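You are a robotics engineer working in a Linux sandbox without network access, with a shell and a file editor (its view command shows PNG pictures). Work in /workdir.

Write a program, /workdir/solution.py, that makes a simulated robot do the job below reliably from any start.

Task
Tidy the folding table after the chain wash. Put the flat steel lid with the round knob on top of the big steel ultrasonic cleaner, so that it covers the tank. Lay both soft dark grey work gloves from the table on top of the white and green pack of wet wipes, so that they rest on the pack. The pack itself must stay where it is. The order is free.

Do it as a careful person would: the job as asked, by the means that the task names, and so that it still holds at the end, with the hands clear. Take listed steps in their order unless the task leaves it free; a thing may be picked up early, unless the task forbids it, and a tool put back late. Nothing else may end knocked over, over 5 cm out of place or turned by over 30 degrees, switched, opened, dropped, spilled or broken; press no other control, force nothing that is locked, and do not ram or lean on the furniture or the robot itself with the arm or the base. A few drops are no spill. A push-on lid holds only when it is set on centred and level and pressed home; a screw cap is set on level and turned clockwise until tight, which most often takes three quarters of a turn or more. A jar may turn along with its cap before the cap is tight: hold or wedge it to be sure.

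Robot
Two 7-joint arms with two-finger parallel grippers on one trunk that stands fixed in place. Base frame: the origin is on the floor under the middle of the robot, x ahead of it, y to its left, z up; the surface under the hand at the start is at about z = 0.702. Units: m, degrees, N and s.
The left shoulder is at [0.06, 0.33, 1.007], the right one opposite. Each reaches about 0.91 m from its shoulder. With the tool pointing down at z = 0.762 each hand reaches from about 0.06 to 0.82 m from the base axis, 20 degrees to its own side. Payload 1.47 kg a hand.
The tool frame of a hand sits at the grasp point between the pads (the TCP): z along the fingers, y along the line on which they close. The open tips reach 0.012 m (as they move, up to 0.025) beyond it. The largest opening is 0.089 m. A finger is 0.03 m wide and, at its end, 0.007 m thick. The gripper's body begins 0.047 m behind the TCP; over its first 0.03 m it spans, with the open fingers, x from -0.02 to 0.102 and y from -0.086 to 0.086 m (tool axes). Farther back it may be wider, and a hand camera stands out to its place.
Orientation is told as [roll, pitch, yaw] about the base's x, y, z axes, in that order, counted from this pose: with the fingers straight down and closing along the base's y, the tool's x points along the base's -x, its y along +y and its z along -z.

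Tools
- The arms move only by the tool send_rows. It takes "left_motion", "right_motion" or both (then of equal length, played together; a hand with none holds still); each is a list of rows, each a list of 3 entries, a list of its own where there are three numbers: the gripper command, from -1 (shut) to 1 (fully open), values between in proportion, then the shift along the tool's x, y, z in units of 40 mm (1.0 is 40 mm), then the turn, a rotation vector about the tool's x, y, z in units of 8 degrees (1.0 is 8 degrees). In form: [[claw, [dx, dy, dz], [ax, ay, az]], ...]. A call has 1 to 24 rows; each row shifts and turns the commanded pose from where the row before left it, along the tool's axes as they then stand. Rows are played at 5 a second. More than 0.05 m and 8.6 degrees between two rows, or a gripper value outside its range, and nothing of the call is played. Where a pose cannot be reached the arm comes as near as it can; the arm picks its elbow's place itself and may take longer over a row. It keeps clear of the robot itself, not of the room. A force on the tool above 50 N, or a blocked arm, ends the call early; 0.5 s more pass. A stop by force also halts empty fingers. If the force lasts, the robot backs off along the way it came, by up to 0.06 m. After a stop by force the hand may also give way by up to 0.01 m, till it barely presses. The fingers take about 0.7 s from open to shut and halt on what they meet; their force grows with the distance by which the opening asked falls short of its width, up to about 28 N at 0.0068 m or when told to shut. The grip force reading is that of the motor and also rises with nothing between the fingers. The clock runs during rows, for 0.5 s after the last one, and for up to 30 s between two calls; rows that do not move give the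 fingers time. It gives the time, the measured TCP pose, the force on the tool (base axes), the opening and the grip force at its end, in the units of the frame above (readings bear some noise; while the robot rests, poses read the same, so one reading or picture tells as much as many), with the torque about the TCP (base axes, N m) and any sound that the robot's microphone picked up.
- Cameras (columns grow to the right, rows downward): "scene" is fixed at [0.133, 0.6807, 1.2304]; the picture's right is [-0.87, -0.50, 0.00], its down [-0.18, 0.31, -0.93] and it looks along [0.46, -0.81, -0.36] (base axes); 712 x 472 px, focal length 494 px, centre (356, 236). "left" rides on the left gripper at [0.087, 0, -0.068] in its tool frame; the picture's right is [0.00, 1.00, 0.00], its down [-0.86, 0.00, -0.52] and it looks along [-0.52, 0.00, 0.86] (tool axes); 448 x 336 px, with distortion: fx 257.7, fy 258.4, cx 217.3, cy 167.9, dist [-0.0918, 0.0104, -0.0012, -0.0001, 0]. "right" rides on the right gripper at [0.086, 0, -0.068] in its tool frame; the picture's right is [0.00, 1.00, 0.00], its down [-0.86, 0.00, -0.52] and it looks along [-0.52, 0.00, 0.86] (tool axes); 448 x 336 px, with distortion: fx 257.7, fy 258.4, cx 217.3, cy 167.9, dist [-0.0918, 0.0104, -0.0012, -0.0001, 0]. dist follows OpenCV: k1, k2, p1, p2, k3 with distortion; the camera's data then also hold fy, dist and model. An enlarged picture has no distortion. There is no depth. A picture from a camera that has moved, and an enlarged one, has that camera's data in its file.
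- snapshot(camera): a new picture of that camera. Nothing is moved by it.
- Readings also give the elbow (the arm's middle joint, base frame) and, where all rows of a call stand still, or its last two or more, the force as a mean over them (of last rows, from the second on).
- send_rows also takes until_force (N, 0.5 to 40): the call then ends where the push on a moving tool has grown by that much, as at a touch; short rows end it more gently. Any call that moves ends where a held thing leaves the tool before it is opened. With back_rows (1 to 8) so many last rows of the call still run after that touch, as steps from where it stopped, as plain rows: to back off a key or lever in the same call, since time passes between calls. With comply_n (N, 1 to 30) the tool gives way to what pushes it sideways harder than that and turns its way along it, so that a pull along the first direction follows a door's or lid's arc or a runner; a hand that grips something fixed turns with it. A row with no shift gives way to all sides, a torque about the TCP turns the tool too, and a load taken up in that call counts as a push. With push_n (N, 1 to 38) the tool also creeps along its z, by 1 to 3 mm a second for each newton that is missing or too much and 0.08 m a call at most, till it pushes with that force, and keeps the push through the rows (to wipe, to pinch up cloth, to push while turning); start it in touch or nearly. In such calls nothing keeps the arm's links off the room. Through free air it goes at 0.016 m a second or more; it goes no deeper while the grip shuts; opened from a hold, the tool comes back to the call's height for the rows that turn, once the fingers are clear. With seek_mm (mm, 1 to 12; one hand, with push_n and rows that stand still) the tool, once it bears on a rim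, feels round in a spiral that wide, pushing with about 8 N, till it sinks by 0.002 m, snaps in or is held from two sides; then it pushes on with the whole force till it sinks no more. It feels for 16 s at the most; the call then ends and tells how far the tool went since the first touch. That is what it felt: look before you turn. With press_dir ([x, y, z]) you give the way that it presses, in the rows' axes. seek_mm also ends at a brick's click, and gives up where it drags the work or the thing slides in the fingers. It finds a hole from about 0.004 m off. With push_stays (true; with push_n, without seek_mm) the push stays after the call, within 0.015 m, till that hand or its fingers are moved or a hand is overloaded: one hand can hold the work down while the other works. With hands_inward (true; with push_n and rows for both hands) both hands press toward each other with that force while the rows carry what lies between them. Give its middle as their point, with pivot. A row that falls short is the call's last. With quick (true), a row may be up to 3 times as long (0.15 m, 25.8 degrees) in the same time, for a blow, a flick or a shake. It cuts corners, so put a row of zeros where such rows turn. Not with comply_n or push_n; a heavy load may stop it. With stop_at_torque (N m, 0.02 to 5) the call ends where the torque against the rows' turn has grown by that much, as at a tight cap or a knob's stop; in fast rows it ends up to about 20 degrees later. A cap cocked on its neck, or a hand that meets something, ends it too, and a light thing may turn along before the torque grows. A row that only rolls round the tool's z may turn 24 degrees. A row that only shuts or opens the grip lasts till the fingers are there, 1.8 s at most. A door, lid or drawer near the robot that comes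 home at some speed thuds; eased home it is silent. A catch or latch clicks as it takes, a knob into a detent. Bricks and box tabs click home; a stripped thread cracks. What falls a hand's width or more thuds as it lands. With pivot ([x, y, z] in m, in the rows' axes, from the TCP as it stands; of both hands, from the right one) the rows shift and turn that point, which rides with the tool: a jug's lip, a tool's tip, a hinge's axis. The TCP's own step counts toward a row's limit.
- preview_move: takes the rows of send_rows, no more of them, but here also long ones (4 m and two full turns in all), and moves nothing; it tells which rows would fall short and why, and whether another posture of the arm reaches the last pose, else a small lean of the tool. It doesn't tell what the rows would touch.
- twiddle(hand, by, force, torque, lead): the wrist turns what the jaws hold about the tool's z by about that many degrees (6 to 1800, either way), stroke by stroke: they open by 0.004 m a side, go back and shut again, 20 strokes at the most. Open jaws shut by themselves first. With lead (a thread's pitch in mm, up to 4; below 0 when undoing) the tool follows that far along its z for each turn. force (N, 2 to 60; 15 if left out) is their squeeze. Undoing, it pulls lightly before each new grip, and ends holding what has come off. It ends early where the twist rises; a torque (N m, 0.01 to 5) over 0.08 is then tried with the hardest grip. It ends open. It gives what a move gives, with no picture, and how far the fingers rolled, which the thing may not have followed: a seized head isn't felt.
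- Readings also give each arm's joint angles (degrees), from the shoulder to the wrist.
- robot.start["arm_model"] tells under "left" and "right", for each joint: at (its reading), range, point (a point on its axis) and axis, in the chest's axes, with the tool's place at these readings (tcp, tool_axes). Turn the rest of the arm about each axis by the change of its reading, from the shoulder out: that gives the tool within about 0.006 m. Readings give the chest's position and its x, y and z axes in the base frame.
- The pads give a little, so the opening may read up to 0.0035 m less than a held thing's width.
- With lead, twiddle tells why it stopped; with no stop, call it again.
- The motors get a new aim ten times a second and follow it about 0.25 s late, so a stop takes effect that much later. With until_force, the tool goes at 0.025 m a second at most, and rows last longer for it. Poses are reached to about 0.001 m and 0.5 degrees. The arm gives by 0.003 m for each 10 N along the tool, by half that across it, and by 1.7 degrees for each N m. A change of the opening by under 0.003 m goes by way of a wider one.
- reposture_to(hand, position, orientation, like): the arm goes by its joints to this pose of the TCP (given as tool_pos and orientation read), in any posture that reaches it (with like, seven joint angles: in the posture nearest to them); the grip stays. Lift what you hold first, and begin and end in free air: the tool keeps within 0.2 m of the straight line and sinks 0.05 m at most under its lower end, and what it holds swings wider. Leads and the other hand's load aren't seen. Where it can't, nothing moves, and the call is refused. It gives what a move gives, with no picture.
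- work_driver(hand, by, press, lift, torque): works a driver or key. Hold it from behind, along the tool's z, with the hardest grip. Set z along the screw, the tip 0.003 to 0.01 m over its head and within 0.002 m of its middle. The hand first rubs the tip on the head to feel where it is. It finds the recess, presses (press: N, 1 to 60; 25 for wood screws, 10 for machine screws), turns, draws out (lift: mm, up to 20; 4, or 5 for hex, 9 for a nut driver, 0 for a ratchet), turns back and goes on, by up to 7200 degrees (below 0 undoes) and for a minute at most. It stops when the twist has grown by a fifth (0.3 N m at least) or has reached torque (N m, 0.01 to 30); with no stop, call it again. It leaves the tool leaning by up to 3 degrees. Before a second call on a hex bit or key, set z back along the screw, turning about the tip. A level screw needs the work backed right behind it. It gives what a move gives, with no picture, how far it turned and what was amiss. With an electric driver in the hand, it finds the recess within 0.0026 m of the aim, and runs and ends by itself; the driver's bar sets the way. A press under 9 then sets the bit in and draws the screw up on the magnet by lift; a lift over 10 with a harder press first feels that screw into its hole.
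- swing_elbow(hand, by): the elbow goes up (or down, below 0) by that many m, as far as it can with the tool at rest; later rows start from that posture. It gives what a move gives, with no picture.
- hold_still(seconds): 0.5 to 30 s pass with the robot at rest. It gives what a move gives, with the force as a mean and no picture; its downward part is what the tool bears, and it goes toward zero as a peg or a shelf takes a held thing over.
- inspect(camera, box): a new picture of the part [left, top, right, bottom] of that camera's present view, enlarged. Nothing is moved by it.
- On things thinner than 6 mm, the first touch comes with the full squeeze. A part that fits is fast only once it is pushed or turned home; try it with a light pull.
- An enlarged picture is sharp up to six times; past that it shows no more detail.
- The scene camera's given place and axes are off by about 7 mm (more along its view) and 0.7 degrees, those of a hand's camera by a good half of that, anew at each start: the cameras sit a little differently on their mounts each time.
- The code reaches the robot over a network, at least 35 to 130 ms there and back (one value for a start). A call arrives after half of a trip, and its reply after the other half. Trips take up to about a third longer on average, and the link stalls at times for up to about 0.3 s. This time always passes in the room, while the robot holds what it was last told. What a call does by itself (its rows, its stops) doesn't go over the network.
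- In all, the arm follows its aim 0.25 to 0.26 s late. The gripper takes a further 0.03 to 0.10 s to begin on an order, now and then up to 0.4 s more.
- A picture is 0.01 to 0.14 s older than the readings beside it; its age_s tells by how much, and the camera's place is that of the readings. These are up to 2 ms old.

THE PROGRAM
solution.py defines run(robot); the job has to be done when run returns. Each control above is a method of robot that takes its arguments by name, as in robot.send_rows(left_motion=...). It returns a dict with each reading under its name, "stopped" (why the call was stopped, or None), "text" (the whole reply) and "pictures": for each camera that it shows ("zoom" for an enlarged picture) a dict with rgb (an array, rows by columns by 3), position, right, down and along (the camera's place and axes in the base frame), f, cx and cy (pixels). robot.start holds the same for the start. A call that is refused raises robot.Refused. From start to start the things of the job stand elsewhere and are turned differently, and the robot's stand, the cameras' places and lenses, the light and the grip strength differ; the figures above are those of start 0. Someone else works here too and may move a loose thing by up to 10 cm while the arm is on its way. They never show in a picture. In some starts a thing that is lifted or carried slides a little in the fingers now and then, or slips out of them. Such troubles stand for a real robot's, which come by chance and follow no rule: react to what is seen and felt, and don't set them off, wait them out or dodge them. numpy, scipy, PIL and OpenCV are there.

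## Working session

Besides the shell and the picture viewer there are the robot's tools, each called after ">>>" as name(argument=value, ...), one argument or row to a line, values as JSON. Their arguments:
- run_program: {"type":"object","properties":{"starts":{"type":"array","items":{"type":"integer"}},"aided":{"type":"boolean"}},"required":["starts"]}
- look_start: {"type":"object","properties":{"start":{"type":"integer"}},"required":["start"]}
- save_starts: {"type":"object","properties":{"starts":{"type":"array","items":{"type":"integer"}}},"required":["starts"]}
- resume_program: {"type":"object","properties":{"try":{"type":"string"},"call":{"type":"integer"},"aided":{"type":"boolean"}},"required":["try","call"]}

Start 0 reads:
time_s: 0.0
left_tool_pos: [0.3438, 0.1879, 1.2085]
left_orientation: [0.0, 0.0, 0.0]
left_ft_force: [0.4, 0.0, -0.7]
left_wrist_torque: [0.02, 0.0, 0.01]
left_gripper_width: 0.0887
left_grasp_force: 0.1
left_joint angles: [68.1, -28.4, -25.9, 99.4, -12.5, 106.2, -138.6]
left_elbow: [0.0438, 0.427, 1.2844]
right_tool_pos: [0.3757, -0.1099, 1.1437]
right_orientation: [0.0, 0.0, 0.0]
right_ft_force: [-0.4, 0.2, 0.0]
right_wrist_torque: [0.0, 0.0, -0.02]
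right_gripper_width: 0.0887
right_grasp_force: 0.1
right_joint angles: [52.7, -16.8, -14.3, 104.5, -4.1, 91.8, -141.2]
right_elbow: [0.048, -0.3688, 1.3025]
chest position: [-0.0, -0.0001, 1.007]
chest axes: [[1.0, 0.0, 0.0], [0.0, 1.0, 0.0], [0.0, 0.0, 1.0]]
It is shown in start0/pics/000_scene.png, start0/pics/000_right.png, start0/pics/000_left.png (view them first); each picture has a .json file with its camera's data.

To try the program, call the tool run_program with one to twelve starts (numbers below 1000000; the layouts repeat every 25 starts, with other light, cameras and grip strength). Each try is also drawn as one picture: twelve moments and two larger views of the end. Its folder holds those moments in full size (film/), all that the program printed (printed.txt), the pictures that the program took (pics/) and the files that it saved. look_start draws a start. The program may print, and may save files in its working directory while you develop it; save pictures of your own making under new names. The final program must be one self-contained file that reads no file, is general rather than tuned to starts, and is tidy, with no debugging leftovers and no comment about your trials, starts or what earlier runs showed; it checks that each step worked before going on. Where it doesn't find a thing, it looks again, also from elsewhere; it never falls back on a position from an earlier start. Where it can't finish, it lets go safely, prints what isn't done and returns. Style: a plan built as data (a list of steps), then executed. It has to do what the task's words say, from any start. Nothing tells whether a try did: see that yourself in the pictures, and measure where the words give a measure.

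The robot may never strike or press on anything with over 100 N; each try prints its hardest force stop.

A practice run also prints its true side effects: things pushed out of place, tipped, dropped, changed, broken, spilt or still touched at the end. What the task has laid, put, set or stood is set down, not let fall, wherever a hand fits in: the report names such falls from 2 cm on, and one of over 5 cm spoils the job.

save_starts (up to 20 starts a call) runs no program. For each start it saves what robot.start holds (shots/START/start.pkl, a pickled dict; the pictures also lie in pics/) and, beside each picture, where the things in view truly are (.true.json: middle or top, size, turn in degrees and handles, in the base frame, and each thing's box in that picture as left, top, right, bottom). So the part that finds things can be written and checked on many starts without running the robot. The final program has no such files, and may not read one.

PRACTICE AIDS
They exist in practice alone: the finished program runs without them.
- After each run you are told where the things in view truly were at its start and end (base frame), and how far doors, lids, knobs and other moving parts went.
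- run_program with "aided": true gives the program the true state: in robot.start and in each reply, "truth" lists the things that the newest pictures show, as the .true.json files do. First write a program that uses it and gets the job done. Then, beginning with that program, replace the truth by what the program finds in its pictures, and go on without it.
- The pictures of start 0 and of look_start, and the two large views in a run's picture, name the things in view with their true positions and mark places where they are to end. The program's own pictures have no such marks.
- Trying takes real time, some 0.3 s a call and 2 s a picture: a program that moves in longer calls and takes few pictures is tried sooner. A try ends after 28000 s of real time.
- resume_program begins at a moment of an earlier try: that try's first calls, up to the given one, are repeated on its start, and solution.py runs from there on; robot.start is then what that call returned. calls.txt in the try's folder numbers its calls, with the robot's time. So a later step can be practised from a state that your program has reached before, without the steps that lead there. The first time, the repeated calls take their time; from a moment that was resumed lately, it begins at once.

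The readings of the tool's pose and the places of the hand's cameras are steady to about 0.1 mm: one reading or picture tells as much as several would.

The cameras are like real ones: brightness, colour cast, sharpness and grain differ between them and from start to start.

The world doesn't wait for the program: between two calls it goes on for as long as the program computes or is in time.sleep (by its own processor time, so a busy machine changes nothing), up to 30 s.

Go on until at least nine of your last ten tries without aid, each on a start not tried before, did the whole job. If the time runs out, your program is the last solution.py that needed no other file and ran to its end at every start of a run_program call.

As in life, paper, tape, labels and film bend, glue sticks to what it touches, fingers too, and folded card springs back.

```bash
cd /workdir; ls -laR . | head -50; cat start0/pics/*.json; nproc; free -g; python3 -c "import numpy, scipy, cv2, PIL; print(numpy.__version__, scipy.__version__, cv2.__version__, PIL.__version__)"; pip list 2>/dev/null
```

```text
.:
total 16
drwxr-xr-x  4 agent agent 4096 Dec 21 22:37 .
drwxr-xr-x 22 root  root  4096 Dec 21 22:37 ..
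drwxr-xr-x  2 agent agent 4096 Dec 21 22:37 pics
drwxr-xr-x  3 agent agent 4096 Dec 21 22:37 start0

./pics:
total 8
drwxr-xr-x 2 agent agent 4096 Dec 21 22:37 .
drwxr-xr-x 4 agent agent 4096 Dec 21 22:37 ..

./start0:
total 12
drwxr-xr-x 3 agent agent 4096 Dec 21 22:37 .
drwxr-xr-x 4 agent agent 4096 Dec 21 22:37 ..
drwxr-xr-x 2 agent agent 4096 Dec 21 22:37 pics

./start0/pics:
total 1096
drwxr-xr-x 2 agent agent   4096 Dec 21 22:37 .
drwxr-xr-x 3 agent agent   4096 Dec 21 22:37 ..
-rw-r--r-- 1 agent agent    273 Jan  1  1970 000_left.json
-rw-r--r-- 1 agent agent 259757 Jan  1  1970 000_left.png
-rw-r--r-- 1 agent agent    272 Jan  1  1970 000_right.json
-rw-r--r-- 1 agent agent 207192 Jan  1  1970 000_right.png
-rw-r--r-- 1 agent agent    198 Jan  1  1970 000_scene.json
-rw-r--r-- 1 agent agent 626795 Jan  1  1970 000_scene.png
{"position": [0.2569, 0.187, 1.2768], "right": [0.0001, 1.0, -0.0], "down": [0.8565, -0.0001, 0.5162], "along": [0.5162, -0.0001, -0.8565], "f": 257.7, "cx": 217.3, "cy": 167.9, "fy": 258.4, "dist": [-0.0918, 0.0104, -0.0012, -0.0001, 0], "model": "radial", "age_s": 0.041}{"position": [0.2897, -0.11, 1.2119], "right": [-0.0, 1.0, 0.0003], "down": [0.8564, -0.0002, 0.5163], "along": [0.5163, 0.0004, -0.8564], "f": 257.7, "cx": 217.3, "cy": 167.9, "fy": 258.4, "dist": [-0.0918, 0.0104, -0.0012, -0.0001, 0], "model": "radial", "age_s": 0.036}{"position": [0.133, 0.6807, 1.2304], "right": [-0.8668, -0.4987, 0.0], "down": [-0.1808, 0.3143, -0.9319], "along": [0.4647, -0.8078, -0.3626], "f": 493.8, "cx": 356.0, "cy": 236.0, "age_s": 0.035}2
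               total        used        free      shared  buff/cache   available
Mem:               3           0           3           0           0           3
Swap:              0           0           0
2.3.5 1.16.1 4.12.0 12.3.0
```

View /workdir/start0/pics/000_scene.png

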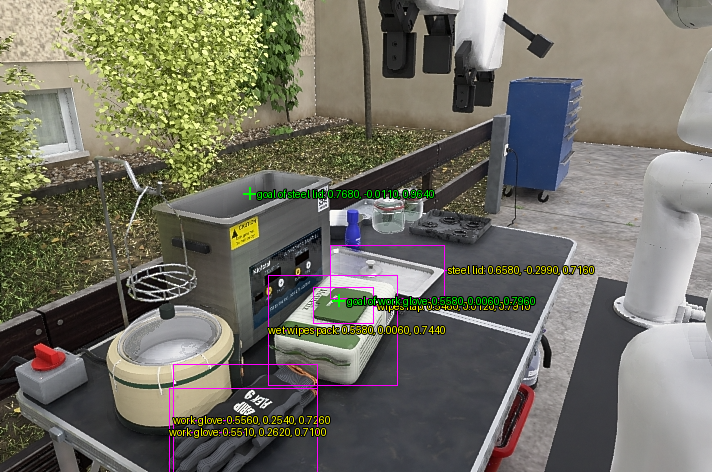

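View /workdir/start0/pics/000_right.png

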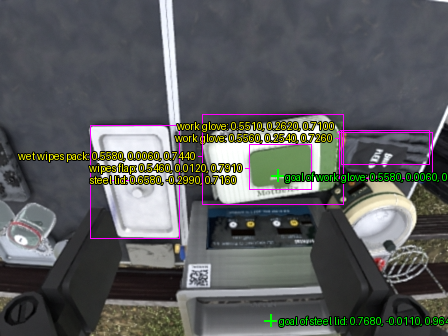

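View /workdir/start0/pics/000_left.png

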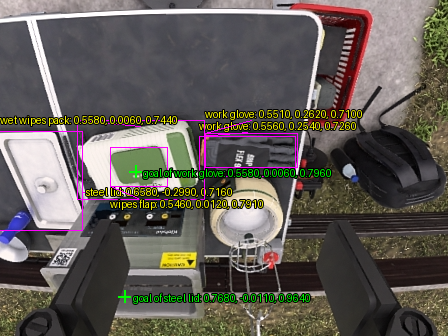

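>>> save_starts(
  starts=[0,1,2,3,4,5,6,7,8,9,10,11,12,13,14,15,16,17,18,19],
)

```text
shots/0: start.pkl, pics/000_scene.true.json, pics/000_right.true.json, pics/000_left.true.json
shots/1: start.pkl, pics/000_scene.true.json, pics/000_right.true.json, pics/000_left.true.json
shots/2: start.pkl, pics/000_scene.true.json, pics/000_right.true.json, pics/000_left.true.json
shots/3: start.pkl, pics/000_scene.true.json, pics/000_right.true.json, pics/000_left.true.json
shots/4: start.pkl, pics/000_scene.true.json, pics/000_right.true.json, pics/000_left.true.json
shots/5: start.pkl, pics/000_scene.true.json, pics/000_right.true.json, pics/000_left.true.json
shots/6: start.pkl, pics/000_scene.true.json, pics/000_right.true.json, pics/000_left.true.json
shots/7: start.pkl, pics/000_scene.true.json, pics/000_right.true.json, pics/000_left.true.json
shots/8: start.pkl, pics/000_scene.true.json, pics/000_right.true.json, pics/000_left.true.json
shots/9: start.pkl, pics/000_scene.true.json, pics/000_right.true.json, pics/000_left.true.json
shots/10: start.pkl, pics/000_scene.true.json, pics/000_right.true.json, pics/000_left.true.json
shots/11: start.pkl, pics/000_scene.true.json, pics/000_right.true.json, pics/000_left.true.json
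shots/12: start.pkl, pics/000_scene.true.json, pics/000_right.true.json, pics/000_left.true.json
shots/13: start.pkl, pics/000_scene.true.json, pics/000_right.true.json, pics/000_left.true.json
shots/14: start.pkl, pics/000_scene.true.json, pics/000_right.true.json, pics/000_left.true.json
shots/15: start.pkl, pics/000_scene.true.json, pics/000_right.true.json, pics/000_left.true.json
shots/16: start.pkl, pics/000_scene.true.json, pics/000_right.true.json, pics/000_left.true.json
shots/17: start.pkl, pics/000_scene.true.json, pics/000_right.true.json, pics/000_left.true.json
shots/18: start.pkl, pics/000_scene.true.json, pics/000_right.true.json, pics/000_left.true.json
shots/19: start.pkl, pics/000_scene.true.json, pics/000_right.true.json, pics/000_left.true.json
```

```bash
cd /workdir; ls -R shots/0; cat shots/0/pics/*.true.json; python3 -c "
import pickle
d=pickle.load(open('shots/0/start.pkl','rb'))
for k,v in d.items():
    if k=='pictures':
        for c,p in v.items(): print(c,{a:(b.shape if hasattr(b,'shape') else b) for a,b in p.items()})
    else: print(k,repr(v))
"
```

```text
shots/0:
pics
start.pkl

shots/0/pics:
000_left.json
000_left.png
000_left.true.json
000_right.json
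000_right.png
000_right.true.json
000_scene.json
000_scene.png
000_scene.true.json
{"time_s": 0.0, "things": [{"name": "steel lid", "centre": [0.658, -0.299, 0.716], "size": [0.171, 0.326, 0.028], "yaw": -90.0, "tilt": 0, "foot_top_z": [0.702, 0.73], "handles": [[0.658, -0.299, 0.727]], "box": [-5, 131, 82, 230]}, {"name": "cleaner rim", "top": [0.768, -0.011, 0.964], "size": [0.32, 0.176], "yaw": -88.0}, {"name": "work glove", "centre": [0.556, 0.254, 0.726], "corners": [[0.606, 0.349, 0.72], [0.546, 0.367, 0.724], [0.516, 0.151, 0.727], [0.579, 0.149, 0.723]], "top_z": 0.737, "box": [199, 136, 295, 176]}, {"name": "wet wipes pack", "centre": [0.558, 0.006, 0.744], "size": [0.25, 0.15, 0.084], "yaw": 100.0, "tilt": 0, "foot_top_z": [0.702, 0.786], "box": [77, 120, 204, 199]}, {"name": "work glove", "centre": [0.551, 0.262, 0.71], "corners": [[0.595, 0.36, 0.707], [0.521, 0.366, 0.706], [0.507, 0.165, 0.707], [0.569, 0.155, 0.711]], "top_z": 0.72, "box": [205, 133, 297, 167]}, {"name": "wipes flap", "centre": [0.546, 0.012, 0.791], "handles": [[0.59, 0.02, 0.792]], "moves": "turns", "axis": [0.18, -0.98, 0.0], "pivot": [0.505, 0.005, 0.791], "now": -0.0, "shut_open": [0.0, 150.0], "box": [110, 147, 167, 186]}]}{"time_s": 0.0, "things": [{"name": "steel lid", "centre": [0.658, -0.299, 0.716], "size": [0.171, 0.326, 0.028], "yaw": -90.0, "tilt": 0, "foot_top_z": [0.702, 0.73], "handles": [[0.658, -0.299, 0.727]], "box": [90, 125, 179, 238]}, {"name": "cleaner rim", "top": [0.768, -0.011, 0.964], "size": [0.32, 0.176], "yaw": -88.0}, {"name": "work glove", "centre": [0.556, 0.254, 0.726], "corners": [[0.606, 0.349, 0.72], [0.546, 0.367, 0.724], [0.516, 0.151, 0.727], [0.579, 0.149, 0.723]], "top_z": 0.737, "box": [339, 132, 432, 178]}, {"name": "wet wipes pack", "centre": [0.558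, 0.006, 0.744], "size": [0.25, 0.15, 0.084], "yaw": 100.0, "tilt": 0, "foot_top_z": [0.702, 0.786], "box": [202, 114, 343, 204]}, {"name": "work glove", "centre": [0.551, 0.262, 0.71], "corners": [[0.595, 0.36, 0.707], [0.521, 0.366, 0.706], [0.507, 0.165, 0.707], [0.569, 0.155, 0.711]], "top_z": 0.72, "box": [341, 130, 429, 164]}, {"name": "wipes flap", "centre": [0.546, 0.012, 0.791], "handles": [[0.59, 0.02, 0.792]], "moves": "turns", "axis": [0.18, -0.98, 0.0], "pivot": [0.505, 0.005, 0.791], "now": -0.0, "shut_open": [0.0, 150.0], "box": [249, 144, 311, 189]}]}{"time_s": 0.0, "things": [{"name": "steel lid", "centre": [0.658, -0.299, 0.716], "size": [0.171, 0.326, 0.028], "yaw": -90.0, "tilt": 0, "foot_top_z": [0.702, 0.73], "handles": [[0.658, -0.299, 0.727]], "box": [330, 245, 444, 298]}, {"name": "cleaner rim", "top": [0.768, -0.011, 0.964], "size": [0.32, 0.176], "yaw": -88.0}, {"name": "work glove", "centre": [0.556, 0.254, 0.726], "corners": [[0.606, 0.349, 0.72], [0.546, 0.367, 0.724], [0.516, 0.151, 0.727], [0.579, 0.149, 0.723]], "top_z": 0.737, "box": [173, 364, 317, 472]}, {"name": "wet wipes pack", "centre": [0.558, 0.006, 0.744], "size": [0.25, 0.15, 0.084], "yaw": 100.0, "tilt": 0, "foot_top_z": [0.702, 0.786], "box": [268, 275, 397, 385]}, {"name": "work glove", "centre": [0.551, 0.262, 0.71], "corners": [[0.595, 0.36, 0.707], [0.521, 0.366, 0.706], [0.507, 0.165, 0.707], [0.569, 0.155, 0.711]], "top_z": 0.72, "box": [169, 388, 317, 472]}, {"name": "wipes flap", "centre": [0.546, 0.012, 0.791], "handles": [[0.59, 0.02, 0.792]], "moves": "turns", "axis": [0.18, -0.98, 0.0], "pivot": [0.505, 0.005, 0.791], "now": -0.0, "shut_open": [0.0, 150.0], "box": [313, 287, 373, 323]}]}stopped None
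text 'time_s: 0.0\nleft_tool_pos: [0.3438, 0.1879, 1.2085]\nleft_orientation: [0.0, 0.0, 0.0]\nleft_ft_force: [0.4, 0.0, -0.7]\nleft_wrist_torque: [0.02, 0.0, 0.01]\nleft_gripper_width: 0.0887\nleft_grasp_force: 0.1\nleft_joint angles: [68.1, -28.4, -25.9, 99.4, -12.5, 106.2, -138.6]\nleft_elbow: [0.0438, 0.427, 1.2844]\nright_tool_pos: [0.3757, -0.1099, 1.1437]\nright_orientation: [0.0, 0.0, 0.0]\nright_ft_force: [-0.4, 0.2, 0.0]\nright_wrist_torque: [0.0, 0.0, -0.02]\nright_gripper_width: 0.0887\nright_grasp_force: 0.1\nright_joint angles: [52.7, -16.8, -14.3, 104.5, -4.1, 91.8, -141.2]\nright_elbow: [0.048, -0.3688, 1.3025]\nchest position: [-0.0, -0.0001, 1.007]\nchest axes: [[1.0, 0.0, 0.0], [0.0, 1.0, 0.0], [0.0, 0.0, 1.0]]'
time_s 0.0
left_tool_pos [0.3438, 0.1879, 1.2085]
left_orientation [0.0, 0.0, 0.0]
left_ft_force [0.4, 0.0, -0.7]
left_wrist_torque [0.02, 0.0, 0.01]
left_gripper_width 0.0887
left_grasp_force 0.1
left_joint angles [68.1, -28.4, -25.9, 99.4, -12.5, 106.2, -138.6]
left_elbow [0.0438, 0.427, 1.2844]
right_tool_pos [0.3757, -0.1099, 1.1437]
right_orientation [0.0, 0.0, 0.0]
right_ft_force [-0.4, 0.2, 0.0]
right_wrist_torque [0.0, 0.0, -0.02]
right_gripper_width 0.0887
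right_grasp_force 0.1
right_joint angles [52.7, -16.8, -14.3, 104.5, -4.1, 91.8, -141.2]
right_elbow [0.048, -0.3688, 1.3025]
chest position [-0.0, -0.0001, 1.007]
chest axes [[1.0, 0.0, 0.0], [0.0, 1.0, 0.0], [0.0, 0.0, 1.0]]
scene {'position': (3,), 'right': (3,), 'down': (3,), 'along': (3,), 'f': 493.8, 'cx': 356.0, 'cy': 236.0, 'age_s': 0.035, 'rgb': (472, 712, 3)}
right {'position': (3,), 'right': (3,), 'down': (3,), 'along': (3,), 'f': 257.7, 'cx': 217.3, 'cy': 167.9, 'fy': 258.4, 'dist': (5,), 'model': 'radial', 'age_s': 0.036, 'rgb': (336, 448, 3)}
left {'position': (3,), 'right': (3,), 'down': (3,), 'along': (3,), 'f': 257.7, 'cx': 217.3, 'cy': 167.9, 'fy': 258.4, 'dist': (5,), 'model': 'radial', 'age_s': 0.041, 'rgb': (336, 448, 3)}
arm_model {'left': {'at': [68.09, -28.37, -25.89, 99.36, -12.48, 106.18, -138.57], 'range': [[-175.0, 175.0], [-116.0, 118.0], [-175.0, 175.0], [-3.0, 181.0], [-175.0, 175.0], [-95.0, 178.0], [-175.0, 175.0]], 'point': [[0.06, 0.33, 0.0], [0.06, 0.33, 0.0], [0.008, 0.4592, 0.2578], [0.0448, 0.4292, 0.2803], [0.2867, 0.238, 0.4484], [0.2867, 0.238, 0.4484], [0.3437, 0.1877, 0.3514]], 'axis': [[0.0, 0.0, -1.0], [0.9277, 0.3732, 0.0], [0.1773, -0.4408, -0.8799], [0.6913, 0.6922, -0.2075], [-0.72, 0.6355, -0.2787], [0.6617, 0.7497, 0.0001], [-0.0001, 0.0, 1.0]], 'slides': [False, False, False, False, False, False, False], 'tcp': [0.3437, 0.1877, 0.2016], 'tool_axes': [[-1.0, 0.0, -0.0001], [0.0, 1.0, 0.0], [0.0001, 0.0, -1.0]]}, 'right': {'at': [52.68, -16.81, -14.29, 104.46, -4.1, 91.85, -141.16], 'range': [[-175.0, 175.0], [-116.0, 118.0], [-175.0, 175.0], [-3.0, 181.0], [-175.0, 175.0], [-95.0, 178.0], [-175.0, 175.0]], 'point': [[0.06, -0.33, 0.0], [0.06, -0.33, 0.0], [0.0086, -0.3974, 0.2805], [0.0485, -0.3665, 0.2952], [0.3166, -0.1577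, 0.3835], [0.3166, -0.1577, 0.3835], [0.3758, -0.11, 0.2865]], 'axis': [[0.0, 0.0, 1.0], [-0.7953, 0.6063, 0.0], [-0.1753, -0.2299, 0.9573], [-0.6274, 0.7754, 0.0714], [0.7785, 0.6269, 0.0323], [-0.6272, 0.7789, 0.0], [0.0001, 0.0, -1.0]], 'slides': [False, False, False, False, False, False, False], 'tcp': [0.3758, -0.11, 0.1367], 'tool_axes': [[-1.0, 0.0, -0.0001], [0.0, 1.0, 0.0], [0.0001, 0.0, -1.0]]}}
```

>>> save_starts(
  starts=[20,21,22,23,24],
)

```text
shots/20: start.pkl, pics/000_scene.true.json, pics/000_right.true.json, pics/000_left.true.json
shots/21: start.pkl, pics/000_scene.true.json, pics/000_right.true.json, pics/000_left.true.json
shots/22: start.pkl, pics/000_scene.true.json, pics/000_right.true.json, pics/000_left.true.json
shots/23: start.pkl, pics/000_scene.true.json, pics/000_right.true.json, pics/000_left.true.json
shots/24: start.pkl, pics/000_scene.true.json, pics/000_right.true.json, pics/000_left.true.json
```

```bash
cd /workdir; mkdir -p dev; cat > dev/summ.py <<'E'
import json,pickle,numpy as np,cv2
for s in range(25):
    d=pickle.load(open(f'shots/{s}/start.pkl','rb'))
    T={}
    gl=[]
    for c in ['scene','left','right']:
        for t in json.load(open(f'shots/{s}/pics/000_{c}.true.json'))['things']:
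            if t['name']=='work glove':
                if t['centre'] not in [g['centre'] for g in gl]: gl.append(t)
            else: T[t['name']]=t
    l=T.get('steel lid');r=T.get('cleaner rim');p=T.get('wet wipes pack')
    print(s,'lid',l and (l['centre'],l['yaw'],l['size']),'rim',r and (r['top'],r['yaw'],r['size']),'pack',p and (p['centre'],p['yaw'],p['size']))
    for g in gl:
        c=np.array(g['corners']);a=(c[0]+c[1]-c[2]-c[3])/2
        print('     glove',g['centre'],g['top_z'],round(np.degrees(np.arctan2(a[1],a[0]))),round(np.linalg.norm(a),3))
    print('     ',d['left_tool_pos'],d['right_tool_pos'],d['left_orientation'],d['pictures']['scene']['position'],d['chest position'],[k for k in T if k not in('steel lid','cleaner rim','wet wipes pack','wipes flap')])
for k in range(0,25,9):
    ims=[]
    for s in range(k,k+9):
        if s<25:
            im=pickle.load(open(f'shots/{s}/start.pkl','rb'))['pictures']['scene']['rgb'][:,:,::-1].copy()
            cv2.putText(im,str(s),(10,30),0,1,(0,0,255),2)
        else: im=np.zeros((472,712,3),np.uint8)
        ims.append(im)
    cv2.imwrite(f'dev/sc{k}.png',np.vstack([np.hstack(ims[i:i+3]) for i in (0,3,6)]))
E
python3 dev/summ.py
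```

```text
0 lid ([0.658, -0.299, 0.716], -90.0, [0.171, 0.326, 0.028]) rim ([0.768, -0.011, 0.964], -88.0, [0.32, 0.176]) pack ([0.558, 0.006, 0.744], 100.0, [0.25, 0.15, 0.084])
     glove [0.556, 0.254, 0.726] 0.737 82 0.21
     glove [0.551, 0.262, 0.71] 0.72 84 0.204
      [0.3438, 0.1879, 1.2085] [0.3757, -0.1099, 1.1437] [0.0, 0.0, 0.0] [0.133  0.6807 1.2304] [-0.0, -0.0001, 1.007] []
1 lid ([0.608, -0.35, 0.716], -90.0, [0.171, 0.326, 0.028]) rim ([0.718, -0.061, 0.964], -88.0, [0.32, 0.176]) pack ([0.45, 0.005, 0.744], 174.0, [0.25, 0.15, 0.084])
     glove [0.506, 0.204, 0.726] 0.737 82 0.21
     glove [0.501, 0.212, 0.71] 0.72 84 0.204
      [0.3674, 0.1358, 1.209] [0.3641, -0.1437, 1.1838] [0.0, 0.0, 0.0] [-0.138   0.9643  1.1834] [0.0001, 0.0001, 1.0069] ['wire dipping basket']
2 lid ([0.449, -0.467, 0.716], 79.0, [0.171, 0.326, 0.028]) rim ([0.718, -0.061, 0.964], -88.0, [0.32, 0.176]) pack ([0.521, -0.047, 0.744], -88.0, [0.25, 0.15, 0.084])
     glove [0.506, 0.204, 0.726] 0.737 82 0.21
     glove [0.501, 0.212, 0.71] 0.72 84 0.204
      [0.3646, 0.1422, 1.1437] [0.3644, -0.1436, 1.1237] [0.0, 0.0, 0.0] [0.2517 1.0477 1.164 ] [0.0001, -0.0, 1.0069] ['wire dipping basket', 'time button', 'run button', 'length of bicycle chain', 'temperature button', 'dome lid', 'three chain link', 'twenty-four chain link', 'heat button', 'five chain link']
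3 lid ([0.459, -0.474, 0.716], -81.0, [0.171, 0.326, 0.028]) rim ([0.718, -0.061, 0.964], -88.0, [0.32, 0.176]) pack ([0.343, -0.062, 0.744], -7.0, [0.25, 0.15, 0.084])
     glove [0.506, 0.204, 0.726] 0.737 82 0.21
     glove [0.501, 0.212, 0.71] 0.72 84 0.204
      [0.3597, 0.1548, 1.1574] [0.3893, -0.2505, 1.1197] [0.0, 0.0, 0.0] [ 0.7742 -0.2445  1.8525] [0.0001, 0.0002, 1.0069] ['wire dipping basket', 'time button', 'twenty-four chain link', 'length of bicycle chain', 'twenty-three chain link', 'three chain link', 'twenty-one chain link', 'run button', 'five chain link', 'nineteen chain link']
4 lid ([0.494, -0.254, 0.716], -91.0, [0.171, 0.326, 0.028]) rim ([0.768, 0.089, 0.964], -88.0, [0.32, 0.176]) pack ([0.351, 0.1, 0.744], 8.0, [0.25, 0.15, 0.084])
     glove [0.556, 0.354, 0.726] 0.737 82 0.21
     glove [0.551, 0.362, 0.71] 0.72 84 0.204
      [0.3117, 0.2374, 1.2116] [0.3854, -0.0691, 1.1626] [0.0, 0.0, 0.0] [0.0385 0.7648 1.1703] [0.0001, -0.0001, 1.0068] []
5 lid ([0.483, -0.377, 0.716], -91.0, [0.171, 0.326, 0.028]) rim ([0.718, -0.011, 0.964], -88.0, [0.32, 0.176]) pack ([0.461, 0.01, 0.744], 92.0, [0.25, 0.15, 0.084])
     glove [0.506, 0.254, 0.726] 0.737 82 0.21
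     glove [0.501, 0.262, 0.71] 0.72 84 0.204
      [0.367, 0.1362, 1.158] [0.3598, -0.1546, 1.1561] [0.0, 0.0, 0.0] [0.7113 1.0983 1.2377] [-0.0001, -0.0002, 1.007] ['wire dipping basket', 'heat button']
6 lid ([0.608, -0.35, 0.716], -90.0, [0.171, 0.326, 0.028]) rim ([0.718, -0.061, 0.964], -88.0, [0.32, 0.176]) pack ([0.415, -0.023, 0.744], -18.0, [0.25, 0.15, 0.084])
     glove [0.506, 0.204, 0.726] 0.737 82 0.21
     glove [0.501, 0.212, 0.71] 0.72 84 0.204
      [0.4167, 0.2012, 1.1378] [0.3455, -0.184, 1.185] [0.0, 0.0, 0.0] [0.5955 0.6607 1.4794] [-0.0001, -0.0001, 1.007] ['wire dipping basket', 'dome lid', 'heat button']
7 lid ([0.608, -0.35, 0.716], -90.0, [0.171, 0.326, 0.028]) rim ([0.718, -0.061, 0.964], -88.0, [0.32, 0.176]) pack ([0.342, 0.034, 0.744], -101.0, [0.25, 0.15, 0.084])
     glove [0.506, 0.204, 0.726] 0.737 82 0.21
     glove [0.501, 0.212, 0.71] 0.72 84 0.204
      [0.37, 0.1281, 1.1511] [0.3491, -0.1772, 1.209] [0.0, 0.0, 0.0] [ 0.8016 -0.9681  1.2082] [-0.0, 0.0, 1.0069] ['wire dipping basket', 'dome lid']
8 lid ([0.658, -0.35, 0.716], -90.0, [0.171, 0.326, 0.028]) rim ([0.768, -0.061, 0.964], -88.0, [0.32, 0.176]) pack ([0.371, 0.033, 0.744], 113.0, [0.25, 0.15, 0.084])
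     glove [0.556, 0.204, 0.726] 0.737 82 0.21
     glove [0.551, 0.212, 0.71] 0.72 84 0.204
      [0.3632, 0.1465, 1.1739] [0.3634, -0.1462, 1.18] [0.0, 0.0, 0.0] [ 0.6925 -0.1762  1.9066] [0.0, 0.0002, 1.007] ['wire dipping basket']
9 lid ([0.608, -0.349, 0.716], -90.0, [0.171, 0.326, 0.028]) rim ([0.718, -0.061, 0.964], -88.0, [0.32, 0.176]) pack ([0.436, -0.07, 0.744], -6.0, [0.25, 0.15, 0.084])
     glove [0.506, 0.204, 0.726] 0.737 82 0.21
     glove [0.501, 0.212, 0.71] 0.72 84 0.204
      [0.3704, 0.1274, 1.215] [0.3683, -0.1329, 1.1259] [0.0, 0.0, 0.0] [ 0.2929 -0.7095  1.6471] [-0.0001, -0.0, 1.0071] ['wire dipping basket', 'time button', 'run button', 'temperature button', 'length of bicycle chain', 'heat button', 'three chain link', 'twenty-four chain link', 'five chain link']
10 lid ([0.467, -0.472, 0.716], -96.0, [0.171, 0.326, 0.028]) rim ([0.718, -0.061, 0.964], -88.0, [0.32, 0.176]) pack ([0.337, -0.047, 0.744], -138.0, [0.25, 0.15, 0.084])
     glove [0.506, 0.204, 0.726] 0.737 82 0.21
     glove [0.501, 0.212, 0.71] 0.72 84 0.204
      [0.3605, 0.1525, 1.2053] [0.3421, -0.1909, 1.194] [0.0, 0.0, 0.0] [0.0754 0.6852 1.1562] [-0.0001, -0.0001, 1.0071] ['wire dipping basket']
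11 lid ([0.608, -0.3, 0.716], -90.0, [0.171, 0.326, 0.028]) rim ([0.718, -0.011, 0.964], -88.0, [0.32, 0.176]) pack ([0.31, -0.069, 0.744], 90.0, [0.25, 0.15, 0.084])
     glove [0.506, 0.254, 0.726] 0.737 82 0.21
     glove [0.501, 0.262, 0.71] 0.72 84 0.204
      [0.3486, 0.1786, 1.1086] [0.3557, -0.1638, 1.1731] [0.0, 0.0, 0.0] [ 0.3394 -0.7854  1.6004] [0.0001, -0.0, 1.007] ['wire dipping basket', 'dome lid', 'heat button', 'temperature button']
12 lid ([0.608, -0.35, 0.716], -90.0, [0.171, 0.326, 0.028]) rim ([0.718, -0.061, 0.964], -88.0, [0.32, 0.176]) pack ([0.393, -0.071, 0.744], -161.0, [0.25, 0.15, 0.084])
     glove [0.506, 0.204, 0.726] 0.737 82 0.21
     glove [0.501, 0.212, 0.71] 0.72 84 0.204
      [0.3553, 0.1645, 1.1184] [0.3678, -0.1341, 1.1569] [0.0, 0.0, 0.0] [ 0.2003 -0.7653  1.5846] [0.0001, 0.0002, 1.007] ['wire dipping basket', 'dome lid', 'time button', 'run button', 'heat button']
13 lid ([0.658, -0.3, 0.716], -90.0, [0.171, 0.326, 0.028]) rim ([0.768, -0.011, 0.964], -88.0, [0.32, 0.176]) pack ([0.343, -0.016, 0.744], 98.0, [0.25, 0.15, 0.084])
     glove [0.556, 0.254, 0.726] 0.737 82 0.21
     glove [0.551, 0.262, 0.71] 0.72 84 0.204
      [0.3572, 0.1603, 1.1079] [0.3614, -0.1508, 1.128] [0.0, 0.0, 0.0] [ 0.2649 -0.9421  1.3187] [0.0, 0.0002, 1.0069] ['wire dipping basket', 'length of bicycle chain']
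14 lid ([0.366, -0.398, 0.716], -107.0, [0.171, 0.326, 0.028]) rim ([0.718, -0.111, 0.964], -88.0, [0.32, 0.176]) pack ([0.317, 0.018, 0.744], -77.0, [0.25, 0.15, 0.084])
     glove [0.506, 0.154, 0.726] 0.737 82 0.21
     glove [0.501, 0.162, 0.71] 0.72 84 0.204
      [0.3656, 0.1401, 1.1546] [0.3478, -0.1797, 1.1565] [0.0, 0.0, 0.0] [0.6692 0.5623 1.395 ] [0.0001, 0.0001, 1.0071] ['wire dipping basket', 'dome lid']
15 lid ([0.488, -0.417, 0.716], -179.0, [0.171, 0.326, 0.028]) rim ([0.718, -0.061, 0.964], -88.0, [0.32, 0.176]) pack ([0.521, -0.047, 0.744], -88.0, [0.25, 0.15, 0.084])
     glove [0.506, 0.204, 0.726] 0.737 82 0.21
     glove [0.501, 0.212, 0.71] 0.72 84 0.204
      [0.3771, 0.1059, 1.1571] [0.3521, -0.1713, 1.2079] [0.0, 0.0, 0.0] [0.079  0.5955 1.1679] [-0.0, -0.0, 1.0069] ['wire dipping basket', 'dome lid', 'heat button']
16 lid ([0.426, -0.455, 0.716], -129.0, [0.171, 0.326, 0.028]) rim ([0.718, -0.061, 0.964], -88.0, [0.32, 0.176]) pack ([0.459, -0.049, 0.744], -34.0, [0.25, 0.15, 0.084])
     glove [0.506, 0.204, 0.726] 0.737 82 0.21
     glove [0.501, 0.212, 0.71] 0.72 84 0.204
      [0.3717, 0.123, 1.1771] [0.3456, -0.1842, 1.2057] [0.0, 0.0, 0.0] [0.0382 0.5987 1.1326] [-0.0001, -0.0001, 1.0068] ['wire dipping basket']
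17 lid ([0.494, -0.34, 0.716], 92.0, [0.171, 0.326, 0.028]) rim ([0.718, 0.039, 0.964], -88.0, [0.32, 0.176]) pack ([0.422, 0.049, 0.744], 176.0, [0.25, 0.15, 0.084])
     glove [0.506, 0.304, 0.726] 0.737 82 0.21
     glove [0.501, 0.312, 0.71] 0.72 84 0.204
      [0.3938, 0.2436, 1.2072] [0.3681, -0.1339, 1.1828] [0.0, 0.0, 0.0] [ 0.571  -0.095   1.8687] [0.0001, -0.0, 1.0069] ['wire dipping basket']
18 lid ([0.608, -0.35, 0.716], -90.0, [0.171, 0.326, 0.028]) rim ([0.718, -0.061, 0.964], -88.0, [0.32, 0.176]) pack ([0.355, -0.091, 0.744], 6.0, [0.25, 0.15, 0.084])
     glove [0.506, 0.204, 0.726] 0.737 82 0.21
     glove [0.501, 0.212, 0.71] 0.72 84 0.204
      [0.3794, 0.0962, 1.2027] [0.3461, -0.1831, 1.1151] [0.0, 0.0, 0.0] [ 0.6823 -0.0262  1.8892] [0.0, -0.0, 1.0071] ['wire dipping basket', 'length of bicycle chain', 'time button', 'three chain link', 'twenty-four chain link', 'run button', 'twenty-three chain link', 'five chain link', 'twenty-one chain link']
19 lid ([0.45, -0.452, 0.716], 168.0, [0.171, 0.326, 0.028]) rim ([0.718, -0.061, 0.964], -88.0, [0.32, 0.176]) pack ([0.521, -0.047, 0.744], -88.0, [0.25, 0.15, 0.084])
     glove [0.506, 0.204, 0.726] 0.737 82 0.21
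     glove [0.501, 0.212, 0.71] 0.72 84 0.204
      [0.3693, 0.13, 1.2055] [0.3598, -0.1549, 1.1839] [0.0, 0.0, 0.0] [ 0.7883 -0.1686  2.2204] [-0.0003, -0.0001, 1.0072] ['wire dipping basket']
20 lid ([0.508, -0.421, 0.716], 110.0, [0.171, 0.326, 0.028]) rim ([0.718, -0.061, 0.964], -88.0, [0.32, 0.176]) pack ([0.471, -0.021, 0.744], -2.0, [0.25, 0.15, 0.084])
     glove [0.506, 0.204, 0.726] 0.737 82 0.21
     glove [0.501, 0.212, 0.71] 0.72 84 0.204
      [0.3635, 0.1461, 1.2038] [0.3995, -0.2337, 1.1089] [0.0, 0.0, 0.0] [0.5559 0.5465 1.5501] [-0.0001, 0.0, 1.007] ['time button', 'length of bicycle chain', 'twenty-four chain link', 'twenty-three chain link', 'run button', 'three chain link', 'wire dipping basket', 'twenty-one chain link', 'five chain link', 'nineteen chain link']
21 lid ([0.608, -0.35, 0.716], -90.0, [0.171, 0.326, 0.028]) rim ([0.718, -0.061, 0.964], -88.0, [0.32, 0.176]) pack ([0.349, -0.052, 0.744], -162.0, [0.25, 0.15, 0.084])
     glove [0.506, 0.204, 0.726] 0.737 82 0.21
     glove [0.501, 0.212, 0.71] 0.72 84 0.204
      [0.3774, 0.1049, 1.1278] [0.3432, -0.1877, 1.1484] [0.1, 0.0, 0.0] [ 0.6281 -0.2186  1.8995] [-0.0001, 0.0001, 1.007] ['wire dipping basket', 'dome lid', 'heat button', 'temperature button']
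22 lid ([0.413, -0.376, 0.716], 92.0, [0.171, 0.326, 0.028]) rim ([0.718, 0.039, 0.964], -88.0, [0.32, 0.176]) pack ([0.336, 0.112, 0.744], 85.0, [0.25, 0.15, 0.084])
     glove [0.506, 0.304, 0.726] 0.737 82 0.21
     glove [0.501, 0.312, 0.71] 0.72 84 0.204
      [0.3358, 0.2016, 1.1849] [0.3825, -0.0831, 1.1378] [0.0, 0.0, 0.0] [0.8237 1.108  2.0762] [0.0001, 0.0001, 1.0068] ['time button', 'run button', 'wire dipping basket', 'length of bicycle chain', 'three chain link', 'temperature button', 'twenty-four chain link', 'twenty-three chain link']
23 lid ([0.608, -0.35, 0.716], -90.0, [0.171, 0.326, 0.028]) rim ([0.718, -0.061, 0.964], -88.0, [0.32, 0.176]) pack ([0.462, -0.047, 0.744], -146.0, [0.25, 0.15, 0.084])
     glove [0.506, 0.204, 0.726] 0.737 82 0.21
     glove [0.501, 0.212, 0.71] 0.72 84 0.204
      [0.3537, 0.1688, 1.2121] [0.3687, -0.1323, 1.1645] [0.0, 0.0, 0.0] [0.4506 0.9973 1.5824] [0.0, 0.0001, 1.0069] ['wire dipping basket', 'time button']
24 lid ([0.658, -0.3, 0.716], -90.0, [0.171, 0.326, 0.028]) rim ([0.768, -0.011, 0.964], -88.0, [0.32, 0.176]) pack ([0.346, 0.103, 0.744], 144.0, [0.25, 0.15, 0.084])
     glove [0.556, 0.254, 0.726] 0.737 82 0.21
     glove [0.551, 0.262, 0.71] 0.72 84 0.204
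      [0.3355, 0.2024, 1.179] [0.3761, -0.1085, 1.1676] [0.0, 0.0, 0.0] [ 0.8057 -0.2414  1.8633] [0.0002, 0.0, 1.007] []
```

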